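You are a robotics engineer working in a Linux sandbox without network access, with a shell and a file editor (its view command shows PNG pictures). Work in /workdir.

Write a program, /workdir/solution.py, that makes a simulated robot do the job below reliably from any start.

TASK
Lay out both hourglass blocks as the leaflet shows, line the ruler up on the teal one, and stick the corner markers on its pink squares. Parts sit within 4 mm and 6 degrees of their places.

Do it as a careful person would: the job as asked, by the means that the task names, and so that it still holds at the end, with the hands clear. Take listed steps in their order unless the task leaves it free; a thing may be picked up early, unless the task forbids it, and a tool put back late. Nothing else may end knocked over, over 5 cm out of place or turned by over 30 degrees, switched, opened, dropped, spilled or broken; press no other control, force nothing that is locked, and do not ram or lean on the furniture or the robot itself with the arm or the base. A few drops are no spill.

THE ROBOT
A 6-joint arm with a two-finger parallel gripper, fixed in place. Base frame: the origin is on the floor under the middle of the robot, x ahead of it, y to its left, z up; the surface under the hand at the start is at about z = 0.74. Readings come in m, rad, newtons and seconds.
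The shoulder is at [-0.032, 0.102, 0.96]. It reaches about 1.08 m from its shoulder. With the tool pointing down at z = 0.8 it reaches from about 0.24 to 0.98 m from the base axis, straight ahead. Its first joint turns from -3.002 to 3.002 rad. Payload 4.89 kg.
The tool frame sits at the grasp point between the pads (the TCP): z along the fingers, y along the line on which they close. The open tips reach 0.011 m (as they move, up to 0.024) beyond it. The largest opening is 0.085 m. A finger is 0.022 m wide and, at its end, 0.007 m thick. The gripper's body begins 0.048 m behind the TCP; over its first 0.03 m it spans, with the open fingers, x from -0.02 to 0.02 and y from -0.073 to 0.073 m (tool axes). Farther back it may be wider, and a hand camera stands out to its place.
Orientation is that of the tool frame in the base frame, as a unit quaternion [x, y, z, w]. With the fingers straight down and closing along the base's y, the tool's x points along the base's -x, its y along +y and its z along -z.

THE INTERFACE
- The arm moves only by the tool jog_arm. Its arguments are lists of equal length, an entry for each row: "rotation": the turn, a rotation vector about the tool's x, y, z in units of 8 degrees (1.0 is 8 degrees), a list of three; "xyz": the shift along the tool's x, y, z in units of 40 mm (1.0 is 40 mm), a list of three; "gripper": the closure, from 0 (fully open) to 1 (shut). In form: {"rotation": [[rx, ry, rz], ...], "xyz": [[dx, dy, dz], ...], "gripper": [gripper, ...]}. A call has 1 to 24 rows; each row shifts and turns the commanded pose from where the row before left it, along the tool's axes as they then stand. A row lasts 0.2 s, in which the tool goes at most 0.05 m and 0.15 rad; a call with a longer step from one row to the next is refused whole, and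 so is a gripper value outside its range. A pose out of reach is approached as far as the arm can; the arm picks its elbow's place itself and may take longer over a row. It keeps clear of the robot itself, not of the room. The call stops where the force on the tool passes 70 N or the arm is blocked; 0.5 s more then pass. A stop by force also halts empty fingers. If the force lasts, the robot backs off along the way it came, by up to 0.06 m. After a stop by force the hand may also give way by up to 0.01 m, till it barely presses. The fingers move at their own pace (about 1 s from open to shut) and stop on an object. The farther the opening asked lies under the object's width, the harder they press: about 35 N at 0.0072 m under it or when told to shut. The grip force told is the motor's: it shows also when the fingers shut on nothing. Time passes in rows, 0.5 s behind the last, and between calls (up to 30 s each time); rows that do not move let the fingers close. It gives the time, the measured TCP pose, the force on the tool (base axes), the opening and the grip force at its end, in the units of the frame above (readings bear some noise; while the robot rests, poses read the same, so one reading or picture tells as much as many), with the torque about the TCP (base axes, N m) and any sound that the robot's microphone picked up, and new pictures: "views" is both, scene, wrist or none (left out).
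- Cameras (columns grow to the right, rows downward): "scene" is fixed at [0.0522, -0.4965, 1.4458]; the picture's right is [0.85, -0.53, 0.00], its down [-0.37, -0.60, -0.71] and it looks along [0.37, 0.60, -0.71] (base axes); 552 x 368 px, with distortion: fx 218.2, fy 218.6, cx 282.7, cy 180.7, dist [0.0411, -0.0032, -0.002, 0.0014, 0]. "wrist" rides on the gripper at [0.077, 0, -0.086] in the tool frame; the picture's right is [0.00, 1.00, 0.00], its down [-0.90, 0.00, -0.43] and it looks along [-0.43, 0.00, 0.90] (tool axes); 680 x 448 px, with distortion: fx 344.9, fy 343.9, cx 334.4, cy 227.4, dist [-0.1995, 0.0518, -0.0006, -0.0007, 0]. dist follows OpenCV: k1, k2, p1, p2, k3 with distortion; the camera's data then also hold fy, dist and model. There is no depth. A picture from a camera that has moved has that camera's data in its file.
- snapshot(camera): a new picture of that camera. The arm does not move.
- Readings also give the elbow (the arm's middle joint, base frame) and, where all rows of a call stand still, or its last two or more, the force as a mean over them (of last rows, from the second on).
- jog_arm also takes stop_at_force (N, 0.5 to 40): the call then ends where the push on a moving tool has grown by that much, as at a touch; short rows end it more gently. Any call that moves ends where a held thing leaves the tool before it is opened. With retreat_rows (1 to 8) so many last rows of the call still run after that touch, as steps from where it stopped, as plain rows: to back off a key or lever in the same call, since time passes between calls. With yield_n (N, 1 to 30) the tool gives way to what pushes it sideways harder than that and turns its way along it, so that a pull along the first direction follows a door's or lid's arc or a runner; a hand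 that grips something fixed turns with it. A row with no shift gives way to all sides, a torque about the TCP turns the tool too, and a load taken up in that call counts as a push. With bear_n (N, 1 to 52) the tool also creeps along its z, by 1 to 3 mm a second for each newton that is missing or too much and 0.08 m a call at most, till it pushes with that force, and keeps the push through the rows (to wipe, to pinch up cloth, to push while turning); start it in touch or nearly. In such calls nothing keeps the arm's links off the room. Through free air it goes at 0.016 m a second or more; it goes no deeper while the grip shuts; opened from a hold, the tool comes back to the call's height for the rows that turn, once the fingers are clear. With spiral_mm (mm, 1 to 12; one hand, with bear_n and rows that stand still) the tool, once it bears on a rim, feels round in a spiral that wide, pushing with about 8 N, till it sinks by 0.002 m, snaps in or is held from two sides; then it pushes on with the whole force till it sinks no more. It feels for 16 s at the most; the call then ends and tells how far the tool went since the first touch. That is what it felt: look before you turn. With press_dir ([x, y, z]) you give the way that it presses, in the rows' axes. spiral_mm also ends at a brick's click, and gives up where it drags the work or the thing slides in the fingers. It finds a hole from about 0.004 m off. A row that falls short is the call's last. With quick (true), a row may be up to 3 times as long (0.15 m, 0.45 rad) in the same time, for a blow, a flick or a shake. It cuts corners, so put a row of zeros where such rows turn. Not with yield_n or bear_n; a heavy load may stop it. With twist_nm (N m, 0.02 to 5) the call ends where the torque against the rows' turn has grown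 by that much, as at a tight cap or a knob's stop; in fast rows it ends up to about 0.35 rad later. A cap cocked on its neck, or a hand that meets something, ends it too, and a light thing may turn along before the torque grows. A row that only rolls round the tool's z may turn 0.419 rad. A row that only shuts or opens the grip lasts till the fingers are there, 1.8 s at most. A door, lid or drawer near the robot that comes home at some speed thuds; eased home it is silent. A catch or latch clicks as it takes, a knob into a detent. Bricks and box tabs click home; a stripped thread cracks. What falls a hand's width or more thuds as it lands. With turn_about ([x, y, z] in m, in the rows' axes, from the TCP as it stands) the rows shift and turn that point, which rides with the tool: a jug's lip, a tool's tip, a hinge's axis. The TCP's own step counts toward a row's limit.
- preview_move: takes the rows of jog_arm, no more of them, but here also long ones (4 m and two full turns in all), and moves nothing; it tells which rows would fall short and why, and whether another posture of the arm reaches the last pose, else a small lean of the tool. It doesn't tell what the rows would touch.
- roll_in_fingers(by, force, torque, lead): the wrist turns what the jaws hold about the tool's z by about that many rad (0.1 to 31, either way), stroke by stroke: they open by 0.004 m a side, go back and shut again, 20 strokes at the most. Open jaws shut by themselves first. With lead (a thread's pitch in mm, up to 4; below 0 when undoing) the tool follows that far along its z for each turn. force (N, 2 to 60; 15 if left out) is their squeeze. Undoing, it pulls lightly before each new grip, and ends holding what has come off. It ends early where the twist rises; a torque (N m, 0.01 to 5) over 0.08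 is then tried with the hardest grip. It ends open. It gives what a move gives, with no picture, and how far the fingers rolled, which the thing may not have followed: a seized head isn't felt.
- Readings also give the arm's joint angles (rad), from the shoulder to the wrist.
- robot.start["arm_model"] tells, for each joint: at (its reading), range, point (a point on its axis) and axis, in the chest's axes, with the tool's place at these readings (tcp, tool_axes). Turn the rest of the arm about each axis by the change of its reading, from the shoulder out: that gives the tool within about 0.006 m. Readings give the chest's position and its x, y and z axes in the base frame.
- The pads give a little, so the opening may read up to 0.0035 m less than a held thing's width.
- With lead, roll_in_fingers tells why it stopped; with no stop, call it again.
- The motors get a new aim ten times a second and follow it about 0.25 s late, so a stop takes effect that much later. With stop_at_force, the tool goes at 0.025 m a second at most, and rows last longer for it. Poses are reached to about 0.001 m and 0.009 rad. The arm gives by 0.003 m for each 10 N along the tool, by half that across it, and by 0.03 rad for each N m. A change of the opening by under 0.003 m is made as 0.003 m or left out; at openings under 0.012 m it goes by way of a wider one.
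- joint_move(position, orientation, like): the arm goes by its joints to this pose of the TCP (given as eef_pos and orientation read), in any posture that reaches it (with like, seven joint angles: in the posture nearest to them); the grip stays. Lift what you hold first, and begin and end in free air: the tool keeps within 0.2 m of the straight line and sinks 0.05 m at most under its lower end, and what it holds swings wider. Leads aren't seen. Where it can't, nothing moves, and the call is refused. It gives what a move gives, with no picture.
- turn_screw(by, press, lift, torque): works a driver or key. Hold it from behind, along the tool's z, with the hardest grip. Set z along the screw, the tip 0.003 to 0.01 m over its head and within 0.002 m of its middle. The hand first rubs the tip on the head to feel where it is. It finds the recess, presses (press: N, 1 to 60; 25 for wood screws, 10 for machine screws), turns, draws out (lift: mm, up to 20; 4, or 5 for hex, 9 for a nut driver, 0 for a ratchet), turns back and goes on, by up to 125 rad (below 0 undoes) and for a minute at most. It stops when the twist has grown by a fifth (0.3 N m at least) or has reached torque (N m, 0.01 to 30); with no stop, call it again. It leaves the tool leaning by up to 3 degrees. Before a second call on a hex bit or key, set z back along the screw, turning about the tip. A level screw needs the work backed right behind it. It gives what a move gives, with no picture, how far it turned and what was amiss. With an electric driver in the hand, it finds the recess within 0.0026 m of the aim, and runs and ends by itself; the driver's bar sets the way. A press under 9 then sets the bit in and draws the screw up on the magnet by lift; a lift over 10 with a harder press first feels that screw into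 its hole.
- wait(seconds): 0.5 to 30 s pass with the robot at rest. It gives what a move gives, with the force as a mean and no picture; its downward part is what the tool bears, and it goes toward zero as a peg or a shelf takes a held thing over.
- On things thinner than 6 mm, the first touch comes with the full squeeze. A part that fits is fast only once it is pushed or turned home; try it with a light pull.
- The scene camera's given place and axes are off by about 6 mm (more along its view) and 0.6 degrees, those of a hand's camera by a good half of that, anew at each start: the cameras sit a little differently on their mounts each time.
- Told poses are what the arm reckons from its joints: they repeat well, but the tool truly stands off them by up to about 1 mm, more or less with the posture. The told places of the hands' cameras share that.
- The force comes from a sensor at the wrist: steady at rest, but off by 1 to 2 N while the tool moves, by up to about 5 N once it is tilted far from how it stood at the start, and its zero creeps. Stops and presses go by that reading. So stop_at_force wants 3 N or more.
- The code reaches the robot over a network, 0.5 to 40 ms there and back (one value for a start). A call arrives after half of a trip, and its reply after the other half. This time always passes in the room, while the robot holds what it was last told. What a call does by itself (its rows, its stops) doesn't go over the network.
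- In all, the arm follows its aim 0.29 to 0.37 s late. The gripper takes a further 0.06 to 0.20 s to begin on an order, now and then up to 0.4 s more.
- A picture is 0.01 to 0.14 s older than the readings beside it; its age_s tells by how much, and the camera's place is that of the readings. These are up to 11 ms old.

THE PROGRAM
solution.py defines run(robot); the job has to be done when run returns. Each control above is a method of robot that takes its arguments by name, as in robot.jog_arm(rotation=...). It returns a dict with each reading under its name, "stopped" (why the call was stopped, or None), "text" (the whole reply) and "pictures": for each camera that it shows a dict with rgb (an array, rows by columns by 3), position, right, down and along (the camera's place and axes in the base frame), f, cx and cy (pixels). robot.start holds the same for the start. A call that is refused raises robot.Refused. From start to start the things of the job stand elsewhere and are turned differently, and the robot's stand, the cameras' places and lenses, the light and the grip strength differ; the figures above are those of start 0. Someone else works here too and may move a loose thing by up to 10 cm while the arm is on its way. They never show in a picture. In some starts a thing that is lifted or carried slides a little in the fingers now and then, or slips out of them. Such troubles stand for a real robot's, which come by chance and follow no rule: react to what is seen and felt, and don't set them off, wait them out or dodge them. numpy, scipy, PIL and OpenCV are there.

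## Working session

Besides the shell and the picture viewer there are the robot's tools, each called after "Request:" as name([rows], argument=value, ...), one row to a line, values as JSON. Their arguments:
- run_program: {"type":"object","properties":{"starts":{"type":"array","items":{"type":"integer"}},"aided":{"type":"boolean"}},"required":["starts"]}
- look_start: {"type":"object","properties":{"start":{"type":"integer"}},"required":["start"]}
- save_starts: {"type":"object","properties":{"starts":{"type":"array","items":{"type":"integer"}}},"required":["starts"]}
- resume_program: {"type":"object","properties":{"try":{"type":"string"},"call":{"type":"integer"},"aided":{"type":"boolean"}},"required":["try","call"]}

Start 0 reads:
time: 0.0
eef_pos: [0.3709, 0.4611, 0.9961]
orientation: [-0.001, 1.0, 0.0, 0.0]
ft_force: [0.0, 0.0, 0.0]
wrist_torque: [0.0, 0.0, 0.0]
grip_width: 0.0851
finger_force: 0.1
joint angles: [0.735, 0.175, 0.0, 1.763, 1.937, 1.571, 0.733]
elbow: [0.1099, 0.055, 1.3791]
chest position: [0.0, 0.0002, 0.9599]
chest axes: [[1.0, 0.0, 0.0], [0.0, 1.0, 0.0], [0.0, 0.0, 1.0]]
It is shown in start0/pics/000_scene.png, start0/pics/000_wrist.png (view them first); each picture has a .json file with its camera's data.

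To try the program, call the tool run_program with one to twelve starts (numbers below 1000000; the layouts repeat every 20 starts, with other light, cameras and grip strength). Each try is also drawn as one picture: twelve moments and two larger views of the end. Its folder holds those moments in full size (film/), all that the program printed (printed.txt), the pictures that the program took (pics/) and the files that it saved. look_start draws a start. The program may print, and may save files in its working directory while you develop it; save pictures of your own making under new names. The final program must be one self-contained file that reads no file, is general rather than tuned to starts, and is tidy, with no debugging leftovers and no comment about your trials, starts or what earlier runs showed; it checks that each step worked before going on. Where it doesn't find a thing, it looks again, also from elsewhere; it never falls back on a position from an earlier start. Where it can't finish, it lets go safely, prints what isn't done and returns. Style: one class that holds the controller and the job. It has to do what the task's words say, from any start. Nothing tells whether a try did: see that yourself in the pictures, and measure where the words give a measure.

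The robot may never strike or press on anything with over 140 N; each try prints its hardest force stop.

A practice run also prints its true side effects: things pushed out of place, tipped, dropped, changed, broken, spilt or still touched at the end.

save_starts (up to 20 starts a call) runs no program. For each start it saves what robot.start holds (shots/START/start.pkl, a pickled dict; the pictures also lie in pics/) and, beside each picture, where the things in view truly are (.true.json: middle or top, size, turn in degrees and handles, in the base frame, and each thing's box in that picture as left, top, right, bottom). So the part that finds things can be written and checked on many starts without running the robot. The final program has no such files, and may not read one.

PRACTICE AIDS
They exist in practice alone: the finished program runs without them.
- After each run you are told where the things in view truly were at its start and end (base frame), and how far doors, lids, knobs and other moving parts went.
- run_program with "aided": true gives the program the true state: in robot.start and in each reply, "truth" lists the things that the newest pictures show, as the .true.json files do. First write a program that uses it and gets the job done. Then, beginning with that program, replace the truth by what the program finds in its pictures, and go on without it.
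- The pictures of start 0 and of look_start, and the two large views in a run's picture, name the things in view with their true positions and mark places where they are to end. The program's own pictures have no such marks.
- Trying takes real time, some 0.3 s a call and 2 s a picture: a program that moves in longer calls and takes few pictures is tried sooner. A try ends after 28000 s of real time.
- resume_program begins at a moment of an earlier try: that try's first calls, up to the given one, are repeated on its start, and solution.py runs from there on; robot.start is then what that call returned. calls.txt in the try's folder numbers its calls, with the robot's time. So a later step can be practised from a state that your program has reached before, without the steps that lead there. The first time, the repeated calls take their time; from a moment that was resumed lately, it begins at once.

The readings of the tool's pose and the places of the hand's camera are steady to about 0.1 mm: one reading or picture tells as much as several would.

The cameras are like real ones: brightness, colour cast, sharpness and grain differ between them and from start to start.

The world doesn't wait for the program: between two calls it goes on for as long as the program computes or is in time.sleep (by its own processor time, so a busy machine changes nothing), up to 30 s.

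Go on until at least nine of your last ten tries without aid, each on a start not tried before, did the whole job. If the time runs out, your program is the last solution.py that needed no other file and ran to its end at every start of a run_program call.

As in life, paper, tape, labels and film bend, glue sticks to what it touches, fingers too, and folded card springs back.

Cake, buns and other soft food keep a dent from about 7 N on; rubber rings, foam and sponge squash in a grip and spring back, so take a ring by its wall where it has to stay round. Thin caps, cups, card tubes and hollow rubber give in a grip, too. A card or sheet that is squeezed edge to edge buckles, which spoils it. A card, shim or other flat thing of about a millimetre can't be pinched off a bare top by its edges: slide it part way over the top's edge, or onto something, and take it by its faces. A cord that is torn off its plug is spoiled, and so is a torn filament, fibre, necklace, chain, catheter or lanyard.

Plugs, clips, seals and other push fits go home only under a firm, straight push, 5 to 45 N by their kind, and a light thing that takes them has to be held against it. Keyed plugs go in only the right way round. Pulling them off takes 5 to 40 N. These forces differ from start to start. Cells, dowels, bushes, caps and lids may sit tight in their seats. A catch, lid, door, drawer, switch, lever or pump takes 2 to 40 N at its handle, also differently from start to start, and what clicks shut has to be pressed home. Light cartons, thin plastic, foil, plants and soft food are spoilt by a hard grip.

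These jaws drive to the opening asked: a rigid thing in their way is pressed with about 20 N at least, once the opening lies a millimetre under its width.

```bash
cd /workdir; ls -laR . | head -50; cat start0/pics/*.json; nproc; free -g; python3 -c "import cv2, scipy, numpy; print(cv2.__version__, scipy.__version__, numpy.__version__)"
```

```text
.:
total 16
drwxr-xr-x  4 agent agent 4096 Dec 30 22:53 .
drwxr-xr-x 22 root  root  4096 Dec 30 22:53 ..
drwxr-xr-x  2 agent agent 4096 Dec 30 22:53 pics
drwxr-xr-x  3 agent agent 4096 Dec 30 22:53 start0

./pics:
total 8
drwxr-xr-x 2 agent agent 4096 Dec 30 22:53 .
drwxr-xr-x 4 agent agent 4096 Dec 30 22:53 ..

./start0:
total 12
drwxr-xr-x 3 agent agent 4096 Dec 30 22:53 .
drwxr-xr-x 4 agent agent 4096 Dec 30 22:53 ..
drwxr-xr-x 2 agent agent 4096 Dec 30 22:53 pics

./start0/pics:
total 736
drwxr-xr-x 2 agent agent   4096 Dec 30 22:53 .
drwxr-xr-x 3 agent agent   4096 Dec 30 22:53 ..
-rw-r--r-- 1 agent agent    276 Jan  1  1970 000_scene.json
-rw-r--r-- 1 agent agent 301312 Jan  1  1970 000_scene.png
-rw-r--r-- 1 agent agent    272 Jan  1  1970 000_wrist.json
-rw-r--r-- 1 agent agent 431412 Jan  1  1970 000_wrist.png
{"position": [0.0522, -0.4965, 1.4458], "right": [0.8487, -0.5289, 0.0], "down": [-0.3733, -0.599, -0.7084], "along": [0.3747, 0.6012, -0.7058], "f": 218.2, "cx": 282.7, "cy": 180.7, "fy": 218.6, "dist": [0.0411, -0.0032, -0.002, 0.0014, 0], "model": "radial", "age_s": 0.051}{"position": [0.2941, 0.4608, 1.0821], "right": [-0.0009, 1.0, 0.0], "down": [0.9026, 0.0008, 0.4305], "along": [0.4305, 0.0004, -0.9026], "f": 344.9, "cx": 334.4, "cy": 227.4, "fy": 343.9, "dist": [-0.1995, 0.0518, -0.0006, -0.0007, 0], "model": "radial", "age_s": 0.045}2
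               total        used        free      shared  buff/cache   available
Mem:               3           0           3           0           0           3
Swap:              0           0           0
4.12.0 1.16.1 2.3.5
```

View /workdir/start0/pics/000_scene.png

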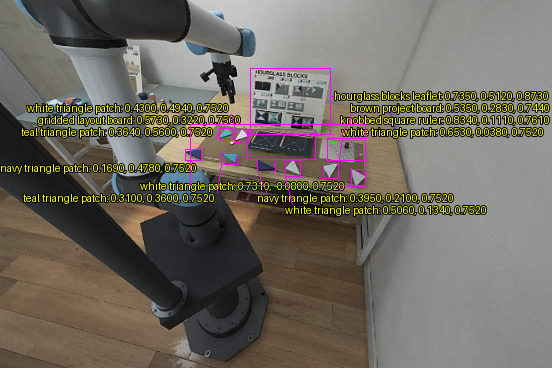

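View /workdir/start0/pics/000_wrist.png

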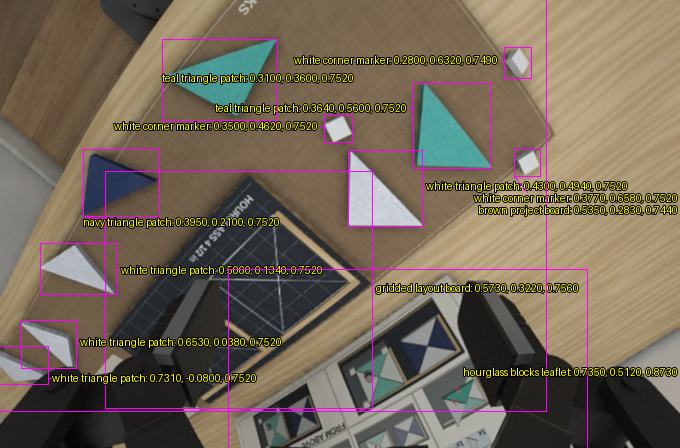

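Request:
save_starts(starts=[0,1,2,3,4,5,6,7,8,9,10,11,12,13,14,15,16,17,18,19])

```text
shots/0: start.pkl, pics/000_scene.true.json, pics/000_wrist.true.json
shots/1: start.pkl, pics/000_scene.true.json, pics/000_wrist.true.json
shots/2: start.pkl, pics/000_scene.true.json, pics/000_wrist.true.json
shots/3: start.pkl, pics/000_scene.true.json, pics/000_wrist.true.json
shots/4: start.pkl, pics/000_scene.true.json, pics/000_wrist.true.json
shots/5: start.pkl, pics/000_scene.true.json, pics/000_wrist.true.json
shots/6: start.pkl, pics/000_scene.true.json, pics/000_wrist.true.json
shots/7: start.pkl, pics/000_scene.true.json, pics/000_wrist.true.json
shots/8: start.pkl, pics/000_scene.true.json, pics/000_wrist.true.json
shots/9: start.pkl, pics/000_scene.true.json, pics/000_wrist.true.json
shots/10: start.pkl, pics/000_scene.true.json, pics/000_wrist.true.json
shots/11: start.pkl, pics/000_scene.true.json, pics/000_wrist.true.json
shots/12: start.pkl, pics/000_scene.true.json, pics/000_wrist.true.json
shots/13: start.pkl, pics/000_scene.true.json, pics/000_wrist.true.json
shots/14: start.pkl, pics/000_scene.true.json, pics/000_wrist.true.json
shots/15: start.pkl, pics/000_scene.true.json, pics/000_wrist.true.json
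shots/16: start.pkl, pics/000_scene.true.json, pics/000_wrist.true.json
shots/17: start.pkl, pics/000_scene.true.json, pics/000_wrist.true.json
shots/18: start.pkl, pics/000_scene.true.json, pics/000_wrist.true.json
shots/19: start.pkl, pics/000_scene.true.json, pics/000_wrist.true.json
```

Request:
look_start(start=1)

```text
time: 0.0
eef_pos: [0.4501, 0.3635, 1.082]
orientation: [0.0, 1.0, 0.0, 0.0]
ft_force: [0.0, 0.0, 0.0]
wrist_torque: [0.0, 0.0, 0.0]
grip_width: 0.0851
finger_force: 0.1
joint angles: [0.496, 0.066, 0.0, 1.658, 1.724, 1.571, 0.496]
elbow: [0.082, 0.0199, 1.3841]
chest position: [0.0001, -0.0001, 0.9599]
chest axes: [[1.0, 0.0, 0.0], [0.0, 1.0, 0.0], [0.0, 0.0, 1.0]]
pictures: runs/002_start1/pics/000_scene.png, runs/002_start1/pics/000_wrist.png
```

```bash
cd /workdir; ls -R shots/0 runs; cat shots/0/pics/*.true.json; python3 -c "
import pickle
d=pickle.load(open('shots/0/start.pkl','rb'))
for k,v in d.items():
    if k!='pictures': print(k,':',v)
    else:
        for c,p in v.items(): print(c,{a:(b if a!='rgb' else b.shape) for a,b in p.items()})
"
```

```text
runs:
002_start1

runs/002_start1:
pics

runs/002_start1/pics:
000_scene.json
000_scene.png
000_wrist.json
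000_wrist.png

shots/0:
pics
start.pkl

shots/0/pics:
000_scene.json
000_scene.png
000_scene.true.json
000_wrist.json
000_wrist.png
000_wrist.true.json
{"time_s": 0.0, "things": [{"name": "gridded layout board", "centre": [0.573, 0.322, 0.756], "size": [0.33, 0.18, 0.016], "yaw": -45.0, "tilt": 0, "foot_top_z": [0.748, 0.764], "box": [247, 129, 315, 159]}, {"name": "white triangle patch", "centre": [0.43, 0.494, 0.752], "size": [0.11, 0.055, 0.008], "yaw": 45.0, "tilt": 0, "foot_top_z": [0.748, 0.756], "box": [235, 129, 248, 142]}, {"name": "navy triangle patch", "centre": [0.169, 0.478, 0.752], "size": [0.11, 0.055, 0.008], "yaw": 117.0, "tilt": 0, "foot_top_z": [0.748, 0.756], "box": [185, 149, 201, 160]}, {"name": "white triangle patch", "centre": [0.731, -0.08, 0.752], "size": [0.11, 0.055, 0.008], "yaw": 57.0, "tilt": 0, "foot_top_z": [0.748, 0.756], "box": [351, 169, 365, 186]}, {"name": "navy triangle patch", "centre": [0.395, 0.21, 0.752], "size": [0.11, 0.055, 0.008], "yaw": -69.0, "tilt": 0, "foot_top_z": [0.748, 0.756], "box": [257, 159, 275, 171]}, {"name": "teal triangle patch", "centre": [0.364, 0.56, 0.752], "size": [0.11, 0.055, 0.008], "yaw": 45.0, "tilt": 0, "foot_top_z": [0.748, 0.756], "box": [219, 128, 232, 139]}, {"name": "white triangle patch", "centre": [0.653, 0.038, 0.752], "size": [0.11, 0.055, 0.008], "yaw": -152.0, "tilt": 0, "foot_top_z": [0.748, 0.756], "box": [323, 163, 338, 178]}, {"name": "teal triangle patch", "centre": [0.31, 0.36, 0.752], "size": [0.11, 0.055, 0.008], "yaw": 104.0, "tilt": 0, "foot_top_z": [0.748, 0.756], "box": [221, 153, 237, 164]}, {"name": "white triangle patch", "centre": [0.506, 0.134, 0.752], "size": [0.11, 0.055, 0.008], "yaw": -108.0, "tilt": 0, "foot_top_z": [0.748, 0.756], "box": [285, 160, 300, 176]}, {"name":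 "knobbed square ruler", "centre": [0.834, 0.111, 0.761], "size": [0.152, 0.152, 0.027], "yaw": 76.0, "tilt": 0, "foot_top_z": [0.748, 0.775], "box": [327, 138, 365, 160]}, {"name": "white corner marker", "centre": [0.35, 0.462, 0.752], "size": [0.019, 0.019, 0.009], "yaw": 117.0, "tilt": 0, "foot_top_z": [0.748, 0.757]}, {"name": "white corner marker", "centre": [0.377, 0.658, 0.752], "size": [0.019, 0.019, 0.009], "yaw": -144.0, "tilt": 0, "foot_top_z": [0.748, 0.757]}, {"name": "white corner marker", "centre": [0.28, 0.632, 0.749], "size": [0.019, 0.019, 0.009], "yaw": -45.0, "tilt": 33, "foot_top_z": [0.74, 0.758]}, {"name": "brown project board", "centre": [0.535, 0.283, 0.744], "size": [0.84, 0.31, 0.008], "yaw": -45.0, "tilt": 0, "foot_top_z": [0.74, 0.748], "box": [190, 124, 365, 185]}, {"name": "hourglass blocks leaflet", "centre": [0.735, 0.512, 0.873], "size": [0.42, 0.193, 0.265], "yaw": -45.0, "tilt": 0, "foot_top_z": [0.74, 1.005], "box": [250, 68, 330, 134]}]}{"time_s": 0.0, "things": [{"name": "gridded layout board", "centre": [0.573, 0.322, 0.756], "size": [0.33, 0.18, 0.016], "yaw": -45.0, "tilt": 0, "foot_top_z": [0.748, 0.764], "box": [105, 171, 372, 408]}, {"name": "white triangle patch", "centre": [0.43, 0.494, 0.752], "size": [0.11, 0.055, 0.008], "yaw": 45.0, "tilt": 0, "foot_top_z": [0.748, 0.756], "box": [348, 150, 422, 226]}, {"name": "navy triangle patch", "centre": [0.169, 0.478, 0.752], "size": [0.11, 0.055, 0.008], "yaw": 117.0, "tilt": 0, "foot_top_z": [0.748, 0.756]}, {"name": "white triangle patch", "centre": [0.731, -0.08, 0.752], "size": [0.11, 0.055, 0.008], "yaw": 57.0, "tilt": 0, "foot_top_z": [0.748, 0.756], "box": [-16, 346, 48, 384]}, {"name": "navy triangle patch", "centre": [0.395, 0.21, 0.752], "size": [0.11, 0.055, 0.008], "yaw":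 -69.0, "tilt": 0, "foot_top_z": [0.748, 0.756], "box": [83, 149, 159, 216]}, {"name": "teal triangle patch", "centre": [0.364, 0.56, 0.752], "size": [0.11, 0.055, 0.008], "yaw": 45.0, "tilt": 0, "foot_top_z": [0.748, 0.756], "box": [413, 83, 491, 168]}, {"name": "white triangle patch", "centre": [0.653, 0.038, 0.752], "size": [0.11, 0.055, 0.008], "yaw": -152.0, "tilt": 0, "foot_top_z": [0.748, 0.756], "box": [21, 320, 76, 368]}, {"name": "teal triangle patch", "centre": [0.31, 0.36, 0.752], "size": [0.11, 0.055, 0.008], "yaw": 104.0, "tilt": 0, "foot_top_z": [0.748, 0.756], "box": [162, 39, 277, 120]}, {"name": "white triangle patch", "centre": [0.506, 0.134, 0.752], "size": [0.11, 0.055, 0.008], "yaw": -108.0, "tilt": 0, "foot_top_z": [0.748, 0.756], "box": [40, 243, 117, 294]}, {"name": "knobbed square ruler", "centre": [0.834, 0.111, 0.761], "size": [0.152, 0.152, 0.027], "yaw": 76.0, "tilt": 0, "foot_top_z": [0.748, 0.775]}, {"name": "white corner marker", "centre": [0.35, 0.462, 0.752], "size": [0.019, 0.019, 0.009], "yaw": 117.0, "tilt": 0, "foot_top_z": [0.748, 0.757], "box": [324, 115, 352, 142]}, {"name": "white corner marker", "centre": [0.377, 0.658, 0.752], "size": [0.019, 0.019, 0.009], "yaw": -144.0, "tilt": 0, "foot_top_z": [0.748, 0.757], "box": [514, 149, 540, 176]}, {"name": "white corner marker", "centre": [0.28, 0.632, 0.749], "size": [0.019, 0.019, 0.009], "yaw": -45.0, "tilt": 33, "foot_top_z": [0.74, 0.758], "box": [504, 47, 531, 78]}, {"name": "brown project board", "centre": [0.535, 0.283, 0.744], "size": [0.84, 0.31, 0.008], "yaw": -45.0, "tilt": 0, "foot_top_z": [0.74, 0.748], "box": [-6, -11, 546, 411]}, {"name": "hourglass blocks leaflet", "centre": [0.735, 0.512, 0.873], "size": [0.42, 0.193, 0.265], "yaw": -45.0, "tilt": 0, "foot_top_z":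 [0.74, 1.005], "box": [228, 269, 587, 476]}]}stopped : None
text : time: 0.0
eef_pos: [0.3709, 0.4611, 0.9961]
orientation: [-0.001, 1.0, 0.0, 0.0]
ft_force: [0.0, 0.0, 0.0]
wrist_torque: [0.0, 0.0, 0.0]
grip_width: 0.0851
finger_force: 0.1
joint angles: [0.735, 0.175, 0.0, 1.763, 1.937, 1.571, 0.733]
elbow: [0.1099, 0.055, 1.3791]
chest position: [0.0, 0.0002, 0.9599]
chest axes: [[1.0, 0.0, 0.0], [0.0, 1.0, 0.0], [0.0, 0.0, 1.0]]
time : 0.0
eef_pos : [0.3709, 0.4611, 0.9961]
orientation : [-0.001, 1.0, 0.0, 0.0]
ft_force : [0.0, 0.0, 0.0]
wrist_torque : [0.0, 0.0, 0.0]
grip_width : 0.0851
finger_force : 0.1
joint angles : [0.735, 0.175, 0.0, 1.763, 1.937, 1.571, 0.733]
elbow : [0.1099, 0.055, 1.3791]
chest position : [0.0, 0.0002, 0.9599]
chest axes : [[1.0, 0.0, 0.0], [0.0, 1.0, 0.0], [0.0, 0.0, 1.0]]
scene {'position': array([ 0.0522, -0.4965,  1.4458]), 'right': array([ 0.8487, -0.5289,  0.    ]), 'down': array([-0.3733, -0.599 , -0.7084]), 'along': array([ 0.3747,  0.6012, -0.7058]), 'f': 218.2, 'cx': 282.7, 'cy': 180.7, 'fy': 218.6, 'dist': array([ 0.0411, -0.0032, -0.002 ,  0.0014,  0.    ]), 'model': 'radial', 'age_s': 0.051, 'rgb': (368, 552, 3)}
wrist {'position': array([0.2941, 0.4608, 1.0821]), 'right': array([-9.e-04,  1.e+00,  0.e+00]), 'down': array([9.026e-01, 8.000e-04, 4.305e-01]), 'along': array([ 4.305e-01,  4.000e-04, -9.026e-01]), 'f': 344.9, 'cx': 334.4, 'cy': 227.4, 'fy': 343.9, 'dist': array([-0.1995,  0.0518, -0.0006, -0.0007,  0.    ]), 'model': 'radial', 'age_s': 0.045, 'rgb': (448, 680, 3)}
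arm_model : {'at': [0.73426, 0.17418, 0.0, 1.76313, 1.93766, 1.57115, 0.73251], 'range': [[-2.96706, 2.96706], [-1.65806, 1.95477], [0.0, 0.0], [0.03491, 2.86234], [-1.15192, 4.76475], [-2.96706, 2.96706], [-3.05433, 3.05433]], 'point': [[0.06, 0.0, 0.0], [-0.0325, 0.1024, 0.0], [-0.0325, 0.1024, 0.0], [0.11, 0.0545, 0.4186], [0.3816, 0.2997, 0.2781], [0.2965, 0.394, 0.2781], [0.3708, 0.461, 0.1782]], 'axis': [[0.0, 0.0, 1.0], [-0.67, 0.7423, 0.0], [0.0, 0.0, 0.0], [-0.67, 0.7423, 0.0], [0.67, -0.7423, 0.0], [-0.7423, -0.67, -0.0004], [0.0005, 0.0001, -1.0]], 'slides': [False, False, False, False, False, False, False], 'tcp': [0.3709, 0.461, 0.0361], 'tool_axes': [[-1.0, -0.0017, -0.0005], [-0.0017, 1.0, 0.0001], [0.0005, 0.0001, -1.0]]}
```

View /workdir/runs/002_start1/pics/000_scene.png

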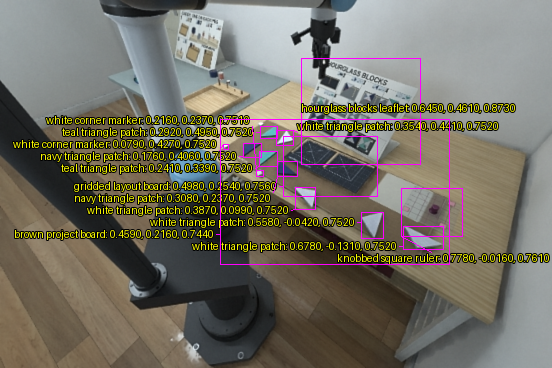

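View /workdir/runs/002_start1/pics/000_wrist.png

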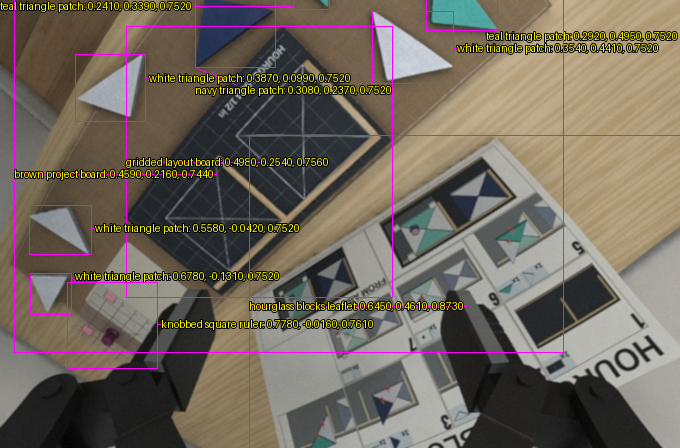

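```bash
cd /workdir; mkdir -p tmp; cat > dev_show.py <<'E'
import pickle, json, numpy as np, cv2
for s in range(20):
    d=pickle.load(open(f'shots/{s}/start.pkl','rb'))
    t=json.load(open(f'shots/{s}/pics/000_scene.true.json'))['things']
    t2=json.load(open(f'shots/{s}/pics/000_wrist.true.json'))['things']
    print('== ',s,d['eef_pos'],d['orientation'],d['arm_model']['point'][0],d['chest_position'] if 'chest_position' in d else '', [ (c,np.round(p['position'],3),p['f'],p['rgb'].shape) for c,p in d['pictures'].items()])
    for x in t:
        if 'patch' in x['name'] : continue
        print('   ',x['name'],x['centre'],x['size'],x['yaw'],x['tilt'])
    print('   n',len(t),len(t2), sorted(x['name'].split()[0] for x in t if 'patch' in x['name']), {tuple(x['size']) for x in t if 'patch' in x['name']})
E
python3 dev_show.py
```

```text
==  0 [0.3709, 0.4611, 0.9961] [-0.001, 1.0, 0.0, 0.0] [0.06, 0.0, 0.0]  [('scene', array([ 0.052, -0.496,  1.446]), 218.2, (368, 552, 3)), ('wrist', array([0.294, 0.461, 1.082]), 344.9, (448, 680, 3))]
    gridded layout board [0.573, 0.322, 0.756] [0.33, 0.18, 0.016] -45.0 0
    knobbed square ruler [0.834, 0.111, 0.761] [0.152, 0.152, 0.027] 76.0 0
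    white corner marker [0.35, 0.462, 0.752] [0.019, 0.019, 0.009] 117.0 0
    white corner marker [0.377, 0.658, 0.752] [0.019, 0.019, 0.009] -144.0 0
    white corner marker [0.28, 0.632, 0.749] [0.019, 0.019, 0.009] -45.0 33
    brown project board [0.535, 0.283, 0.744] [0.84, 0.31, 0.008] -45.0 0
    hourglass blocks leaflet [0.735, 0.512, 0.873] [0.42, 0.193, 0.265] -45.0 0
   n 15 15 ['navy', 'navy', 'teal', 'teal', 'white', 'white', 'white', 'white'] {(0.11, 0.055, 0.008)}
==  1 [0.4501, 0.3635, 1.082] [0.0, 1.0, 0.0, 0.0] [0.06, 0.0, 0.0]  [('scene', array([ 0.22 , -0.496,  1.446]), 252.4, (368, 552, 3)), ('wrist', array([0.373, 0.363, 1.168]), 344.9, (448, 680, 3))]
    gridded layout board [0.498, 0.254, 0.756] [0.33, 0.18, 0.016] -46.0 0
    knobbed square ruler [0.778, -0.016, 0.761] [0.152, 0.152, 0.027] -44.0 0
    white corner marker [0.216, 0.237, 0.751] [0.019, 0.019, 0.009] -176.0 33
    white corner marker [0.079, 0.427, 0.752] [0.019, 0.019, 0.009] 131.0 0
    hourglass blocks leaflet [0.645, 0.461, 0.873] [0.42, 0.193, 0.265] -54.0 0
    brown project board [0.459, 0.216, 0.744] [0.84, 0.31, 0.008] -46.0 0
   n 14 14 ['navy', 'navy', 'teal', 'teal', 'white', 'white', 'white', 'white'] {(0.11, 0.055, 0.008)}
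==  2 [0.2556, 0.3869, 1.002] [-0.001, 1.0, 0.0, -0.001] [0.06, 0.0, 0.0]  [('scene', array([0.401, 0.498, 1.445]), 218.7, (368, 552, 3)), ('wrist', array([0.179, 0.387, 1.088]), 344.9, (448, 680, 3))]
    gridded layout board [0.636, 0.26, 0.756] [0.33, 0.18, 0.016] -44.0 0
    knobbed square ruler [0.922, 0.058, 0.761] [0.152, 0.152, 0.027] 75.0 0
    white corner marker [0.478, 0.514, 0.752] [0.019, 0.019, 0.009] 94.0 0
    white corner marker [0.204, 0.427, 0.75] [0.019, 0.019, 0.009] -23.0 29
    white corner marker [0.267, 0.439, 0.752] [0.019, 0.019, 0.009] 63.0 0
   n 13 13 ['navy', 'navy', 'teal', 'teal', 'white', 'white', 'white', 'white'] {(0.11, 0.055, 0.008)}
==  3 [0.5443, -0.3068, 1.009] [0.0, 1.0, 0.0, 0.0] [0.06, 0.0, 0.0]  [('scene', array([0.4  , 0.647, 1.445]), 183.9, (368, 552, 3)), ('wrist', array([ 0.468, -0.307,  1.095]), 344.9, (448, 680, 3))]
    gridded layout board [0.68, 0.286, 0.756] [0.33, 0.18, 0.016] -45.0 0
    knobbed square ruler [0.976, 0.143, 0.761] [0.152, 0.152, 0.027] -47.0 5
    white corner marker [0.319, 0.517, 0.752] [0.019, 0.019, 0.009] -32.0 0
    white corner marker [0.267, 0.387, 0.748] [0.019, 0.019, 0.009] -127.0 27
    white corner marker [0.25, 0.422, 0.752] [0.019, 0.019, 0.009] 127.0 0
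   n 13 13 ['navy', 'navy', 'teal', 'teal', 'white', 'white', 'white', 'white'] {(0.11, 0.055, 0.008)}
==  4 [0.3516, 0.3953, 1.0219] [-0.001, 1.0, 0.0, 0.0] [0.06, 0.0, 0.0]  [('scene', array([ 0.222, -0.495,  1.287]), 270.6, (368, 552, 3)), ('wrist', array([0.275, 0.395, 1.108]), 344.9, (448, 680, 3))]
    gridded layout board [0.644, 0.251, 0.756] [0.33, 0.18, 0.016] -45.0 0
    knobbed square ruler [0.943, 0.038, 0.761] [0.152, 0.152, 0.027] 25.0 0
    white corner marker [0.445, 0.264, 0.752] [0.019, 0.019, 0.009] -176.0 0
    white corner marker [0.322, 0.424, 0.752] [0.019, 0.019, 0.009] 60.0 0
    white corner marker [0.342, 0.509, 0.752] [0.019, 0.019, 0.009] 73.0 0
    brown project board [0.605, 0.212, 0.744] [0.84, 0.31, 0.008] -45.0 0
   n 14 14 ['navy', 'navy', 'teal', 'teal', 'white', 'white', 'white', 'white'] {(0.11, 0.055, 0.008)}
==  5 [0.5061, -0.0847, 1.0715] [0.001, 1.0, 0.0, 0.0] [0.06, 0.0, 0.0]  [('scene', array([0.054, 0.5  , 1.286]), 189.1, (368, 552, 3)), ('wrist', array([ 0.43 , -0.085,  1.158]), 344.9, (448, 680, 3))]
    gridded layout board [0.538, 0.216, 0.756] [0.33, 0.18, 0.016] -45.0 0
    knobbed square ruler [0.834, 0.03, 0.761] [0.152, 0.152, 0.027] 152.0 0
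    white corner marker [0.13, 0.337, 0.752] [0.019, 0.019, 0.009] 40.0 0
    white corner marker [0.303, 0.547, 0.752] [0.019, 0.019, 0.009] 54.0 0
    white corner marker [0.244, 0.513, 0.752] [0.019, 0.019, 0.009] 67.0 0
    brown project board [0.499, 0.177, 0.744] [0.84, 0.31, 0.008] -45.0 0
   n 14 14 ['navy', 'navy', 'teal', 'teal', 'white', 'white', 'white', 'white'] {(0.11, 0.055, 0.008)}
==  6 [0.4286, -0.182, 1.034] [0.0, 1.0, 0.001, 0.0] [0.06, 0.0, 0.0]  [('scene', array([0.053, 0.498, 1.446]), 206.6, (368, 552, 3)), ('wrist', array([ 0.352, -0.182,  1.12 ]), 344.9, (448, 680, 3))]
    gridded layout board [0.573, 0.18, 0.756] [0.33, 0.18, 0.016] -45.0 0
    knobbed square ruler [0.846, 0.002, 0.761] [0.152, 0.152, 0.027] 136.0 0
    white corner marker [0.351, 0.536, 0.752] [0.019, 0.019, 0.009] 124.0 0
    white corner marker [0.166, 0.376, 0.749] [0.019, 0.019, 0.009] 134.0 34
    white corner marker [0.238, 0.225, 0.752] [0.019, 0.019, 0.009] -52.0 0
    brown project board [0.535, 0.141, 0.744] [0.84, 0.31, 0.008] -45.0 0
   n 14 14 ['navy', 'navy', 'teal', 'teal', 'white', 'white', 'white', 'white'] {(0.11, 0.055, 0.008)}
==  7 [0.3627, 0.3483, 1.0038] [0.0, 1.0, 0.0, 0.0] [0.06, 0.0, 0.0]  [('scene', array([ 0.224, -0.497,  1.287]), 206.9, (368, 552, 3)), ('wrist', array([0.286, 0.349, 1.09 ]), 344.9, (448, 680, 3))]
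    gridded layout board [0.538, 0.357, 0.756] [0.33, 0.18, 0.016] -45.0 0
    knobbed square ruler [0.844, 0.145, 0.761] [0.152, 0.152, 0.027] -10.0 0
    white corner marker [0.282, 0.671, 0.752] [0.019, 0.019, 0.009] -149.0 0
    white corner marker [0.325, 0.371, 0.752] [0.019, 0.019, 0.009] -20.0 0
    white corner marker [0.379, 0.667, 0.75] [0.019, 0.019, 0.009] -152.0 29
    brown project board [0.499, 0.318, 0.744] [0.84, 0.31, 0.008] -45.0 0
    hourglass blocks leaflet [0.724, 0.532, 0.873] [0.42, 0.193, 0.265] -51.0 0
   n 15 15 ['navy', 'navy', 'teal', 'teal', 'white', 'white', 'white', 'white'] {(0.11, 0.055, 0.008)}
==  8 [0.6172, -0.161, 1.0513] [0.0, 1.0, 0.0, 0.0] [0.06, 0.0, 0.0]  [('scene', array([0.054, 0.649, 1.446]), 188.8, (368, 552, 3)), ('wrist', array([ 0.54 , -0.161,  1.137]), 344.9, (448, 680, 3))]
    gridded layout board [0.569, 0.254, 0.756] [0.33, 0.18, 0.016] -44.0 0
    knobbed square ruler [0.836, 0.038, 0.761] [0.152, 0.152, 0.027] -26.0 0
    white corner marker [0.255, 0.411, 0.752] [0.019, 0.019, 0.009] -97.0 0
    white corner marker [0.337, 0.43, 0.752] [0.019, 0.019, 0.009] 44.0 0
    white corner marker [0.321, 0.509, 0.752] [0.019, 0.019, 0.009] -63.0 0
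   n 13 13 ['navy', 'navy', 'teal', 'teal', 'white', 'white', 'white', 'white'] {(0.11, 0.055, 0.008)}
==  9 [0.6207, -0.1608, 1.0613] [0.0, 1.0, 0.001, 0.0] [0.06, 0.0, 0.0]  [('scene', array([0.223, 0.498, 1.445]), 203.8, (368, 552, 3)), ('wrist', array([ 0.544, -0.161,  1.148]), 344.9, (448, 680, 3))]
    gridded layout board [0.529, 0.156, 0.756] [0.33, 0.18, 0.016] -45.0 0
    knobbed square ruler [0.742, -0.042, 0.761] [0.152, 0.152, 0.027] -45.0 0
    white corner marker [0.278, 0.475, 0.752] [0.019, 0.019, 0.009] -116.0 0
    white corner marker [0.343, 0.494, 0.75] [0.019, 0.019, 0.009] -72.0 29
    white corner marker [0.186, 0.465, 0.744] [0.019, 0.019, 0.009] -115.0 0
    brown project board [0.49, 0.117, 0.744] [0.84, 0.31, 0.008] -45.0 0
   n 14 14 ['navy', 'navy', 'teal', 'teal', 'white', 'white', 'white', 'white'] {(0.11, 0.055, 0.008)}
==  10 [0.5202, 0.2089, 1.0135] [0.0, 1.0, 0.0, 0.0] [0.06, 0.0, 0.0]  [('scene', array([ 0.053, -0.497,  1.286]), 247.3, (368, 552, 3)), ('wrist', array([0.443, 0.209, 1.099]), 344.9, (448, 680, 3))]
    gridded layout board [0.68, 0.286, 0.756] [0.33, 0.18, 0.016] -45.0 0
    knobbed square ruler [0.969, 0.107, 0.761] [0.152, 0.152, 0.027] 27.0 0
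    white corner marker [0.298, 0.491, 0.752] [0.019, 0.019, 0.009] 48.0 0
    white corner marker [0.45, 0.517, 0.752] [0.019, 0.019, 0.009] 158.0 0
    brown project board [0.641, 0.247, 0.744] [0.84, 0.31, 0.008] -45.0 0
   n 13 13 ['navy', 'navy', 'teal', 'teal', 'white', 'white', 'white', 'white'] {(0.11, 0.055, 0.008)}
==  11 [0.5868, -0.1178, 0.9954] [0.0, 1.0, 0.0, 0.0] [0.06, 0.0, 0.0]  [('scene', array([ 0.224, -0.496,  1.287]), 277.4, (368, 552, 3)), ('wrist', array([ 0.51 , -0.118,  1.082]), 344.9, (448, 680, 3))]
    gridded layout board [0.604, 0.223, 0.756] [0.33, 0.18, 0.016] -44.0 0
    knobbed square ruler [0.906, 0.032, 0.761] [0.152, 0.152, 0.027] -172.0 0
    white corner marker [0.299, 0.264, 0.752] [0.019, 0.019, 0.009] -12.0 0
    white corner marker [0.208, 0.376, 0.752] [0.019, 0.019, 0.009] -147.0 0
    white corner marker [0.524, 0.438, 0.752] [0.019, 0.019, 0.009] 142.0 0
    brown project board [0.566, 0.184, 0.744] [0.84, 0.31, 0.008] -44.0 0
   n 14 14 ['navy', 'navy', 'teal', 'teal', 'white', 'white', 'white', 'white'] {(0.11, 0.055, 0.008)}
==  12 [0.5266, 0.1914, 1.0105] [-0.002, 1.0, -0.003, 0.001] [0.06, 0.0, 0.0]  [('scene', array([ 0.222, -0.496,  1.446]), 226.8, (368, 552, 3)), ('wrist', array([0.45 , 0.191, 1.096]), 344.9, (448, 680, 3))]
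    gridded layout board [0.578, 0.246, 0.756] [0.33, 0.18, 0.016] -45.0 0
    knobbed square ruler [0.832, 0.054, 0.761] [0.152, 0.152, 0.027] 36.0 0
    brown project board [0.539, 0.207, 0.744] [0.84, 0.31, 0.008] -45.0 0
    hourglass blocks leaflet [0.712, 0.458, 0.873] [0.42, 0.193, 0.265] -48.0 0
   n 12 12 ['navy', 'navy', 'teal', 'teal', 'white', 'white', 'white', 'white'] {(0.11, 0.055, 0.008)}
==  13 [0.4682, -0.2649, 1.0189] [-0.002, 1.0, 0.0, 0.0] [0.06, 0.0, 0.0]  [('scene', array([0.054, 0.647, 1.287]), 268.5, (368, 552, 3)), ('wrist', array([ 0.392, -0.265,  1.105]), 344.9, (448, 680, 3))]
    gridded layout board [0.655, 0.245, 0.756] [0.33, 0.18, 0.016] -46.0 0
    knobbed square ruler [0.913, -0.001, 0.761] [0.152, 0.152, 0.027] -46.0 0
    white corner marker [0.435, 0.276, 0.752] [0.019, 0.019, 0.009] 118.0 0
    white corner marker [0.315, 0.486, 0.752] [0.019, 0.019, 0.009] -11.0 0
    white corner marker [0.339, 0.271, 0.752] [0.019, 0.019, 0.009] -4.0 0
   n 13 13 ['navy', 'navy', 'teal', 'teal', 'white', 'white', 'white', 'white'] {(0.11, 0.055, 0.008)}
==  14 [0.3597, 0.437, 1.0895] [0.0, 1.0, 0.001, 0.001] [0.06, 0.0, 0.0]  [('scene', array([ 0.222, -0.646,  1.446]), 250.8, (368, 552, 3)), ('wrist', array([0.284, 0.437, 1.173]), 344.9, (448, 680, 3))]
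    gridded layout board [0.609, 0.286, 0.756] [0.33, 0.18, 0.016] -45.0 0
    knobbed square ruler [0.92, 0.088, 0.761] [0.152, 0.152, 0.027] -175.0 0
    white corner marker [0.297, 0.542, 0.752] [0.019, 0.019, 0.009] -25.0 0
    white corner marker [0.188, 0.455, 0.752] [0.019, 0.019, 0.009] -116.0 0
    white corner marker [0.188, 0.398, 0.749] [0.019, 0.019, 0.009] 40.0 30
    brown project board [0.57, 0.247, 0.744] [0.84, 0.31, 0.008] -45.0 0
   n 14 14 ['navy', 'navy', 'teal', 'teal', 'white', 'white', 'white', 'white'] {(0.11, 0.055, 0.008)}
==  15 [0.6176, -0.042, 1.0463] [0.0, 1.0, 0.0, 0.0] [0.06, 0.0, 0.0]  [('scene', array([0.051, 0.647, 1.445]), 226.1, (368, 552, 3)), ('wrist', array([ 0.541, -0.042,  1.132]), 344.9, (448, 680, 3))]
    gridded layout board [0.624, 0.341, 0.756] [0.33, 0.18, 0.016] -44.0 0
    knobbed square ruler [0.931, 0.133, 0.761] [0.152, 0.152, 0.027] 131.0 0
    white corner marker [0.436, 0.673, 0.75] [0.019, 0.019, 0.009] -16.0 27
    white corner marker [0.479, 0.629, 0.75] [0.019, 0.019, 0.009] 74.0 31
    white corner marker [0.195, 0.501, 0.752] [0.019, 0.019, 0.009] 124.0 0
   n 13 13 ['navy', 'navy', 'teal', 'teal', 'white', 'white', 'white', 'white'] {(0.11, 0.055, 0.008)}
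==  16 [0.5605, 0.0161, 1.0638] [0.0, 1.0, 0.0, 0.0] [0.06, 0.0, 0.0]  [('scene', array([0.055, 0.5  , 1.287]), 229.3, (368, 552, 3)), ('wrist', array([0.484, 0.016, 1.15 ]), 344.9, (448, 680, 3))]
    gridded layout board [0.68, 0.216, 0.756] [0.33, 0.18, 0.016] -45.0 0
    knobbed square ruler [0.894, 0.02, 0.761] [0.152, 0.152, 0.027] -45.0 0
    white corner marker [0.257, 0.345, 0.752] [0.019, 0.019, 0.009] -91.0 0
    white corner marker [0.367, 0.285, 0.752] [0.019, 0.019, 0.009] 23.0 0
    white corner marker [0.536, 0.513, 0.749] [0.019, 0.019, 0.009] -74.0 23
    brown project board [0.641, 0.177, 0.744] [0.84, 0.31, 0.008] -45.0 0
   n 14 14 ['navy', 'navy', 'teal', 'teal', 'white', 'white', 'white', 'white'] {(0.11, 0.055, 0.008)}
==  17 [0.4803, -0.2029, 1.0546] [0.0, 1.0, -0.001, 0.0] [0.06, 0.0, 0.0]  [('scene', array([0.054, 0.498, 1.286]), 222.0, (368, 552, 3)), ('wrist', array([ 0.403, -0.202,  1.141]), 344.9, (448, 680, 3))]
    gridded layout board [0.609, 0.286, 0.756] [0.33, 0.18, 0.016] -45.0 0
    knobbed square ruler [0.876, 0.016, 0.761] [0.152, 0.152, 0.027] -107.0 0
    white corner marker [0.391, 0.327, 0.752] [0.019, 0.019, 0.009] -141.0 0
    white corner marker [0.281, 0.564, 0.749] [0.019, 0.019, 0.009] 141.0 28
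    white corner marker [0.294, 0.523, 0.752] [0.019, 0.019, 0.009] 31.0 0
   n 13 13 ['navy', 'navy', 'teal', 'teal', 'white', 'white', 'white', 'white'] {(0.11, 0.055, 0.008)}
==  18 [0.5744, 0.014, 0.9922] [0.0, 1.0, 0.0, 0.0] [0.06, 0.0, 0.0]  [('scene', array([0.4  , 0.498, 1.444]), 184.7, (368, 552, 3)), ('wrist', array([0.498, 0.014, 1.078]), 344.9, (448, 680, 3))]
    gridded layout board [0.506, 0.328, 0.756] [0.33, 0.18, 0.016] -45.0 0
    knobbed square ruler [0.795, 0.121, 0.761] [0.152, 0.152, 0.027] 45.0 0
    white corner marker [0.26, 0.521, 0.752] [0.019, 0.019, 0.009] 69.0 0
    white corner marker [0.278, 0.32, 0.752] [0.019, 0.019, 0.009] 140.0 0
    white corner marker [0.164, 0.5, 0.752] [0.019, 0.019, 0.009] -77.0 0
    brown project board [0.467, 0.289, 0.744] [0.84, 0.31, 0.008] -45.0 0
   n 14 14 ['navy', 'navy', 'teal', 'teal', 'white', 'white', 'white', 'white'] {(0.11, 0.055, 0.008)}
==  19 [0.6204, -0.1603, 1.0643] [0.001, 1.0, -0.001, 0.001] [0.06, 0.0, 0.0]  [('scene', array([ 0.401, -0.495,  1.287]), 281.6, (368, 552, 3)), ('wrist', array([ 0.544, -0.16 ,  1.15 ]), 344.9, (448, 680, 3))]
    gridded layout board [0.644, 0.251, 0.756] [0.33, 0.18, 0.016] -45.0 0
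    knobbed square ruler [0.938, 0.008, 0.761] [0.152, 0.152, 0.027] -180.0 0
    white corner marker [0.433, 0.577, 0.752] [0.019, 0.019, 0.009] 136.0 0
    white corner marker [0.317, 0.498, 0.752] [0.019, 0.019, 0.009] -123.0 0
   n 12 12 ['navy', 'navy', 'teal', 'teal', 'white', 'white', 'white', 'white'] {(0.11, 0.055, 0.008)}
```

```bash
cd /workdir; python3 -c "
import pickle, numpy as np, cv2
for cam in ['wrist','scene']:
  for k in range(2):
    ims=[]
    for s in range(k*10,k*10+10):
        d=pickle.load(open(f'shots/{s}/start.pkl','rb'))
        im=cv2.resize(d['pictures'][cam]['rgb'][...,::-1],(600,400),interpolation=cv2.INTER_AREA)
        cv2.putText(im,str(s),(5,25),0,0.8,(0,255,255),2)
        ims.append(im)
    ims+= [np.zeros_like(ims[0])]*2
    cv2.imwrite(f'tmp/m_{cam}{k}.png',np.vstack([np.hstack(ims[i*3:i*3+3]) for i in range(4)]))
"
```

```text
(no output)
```

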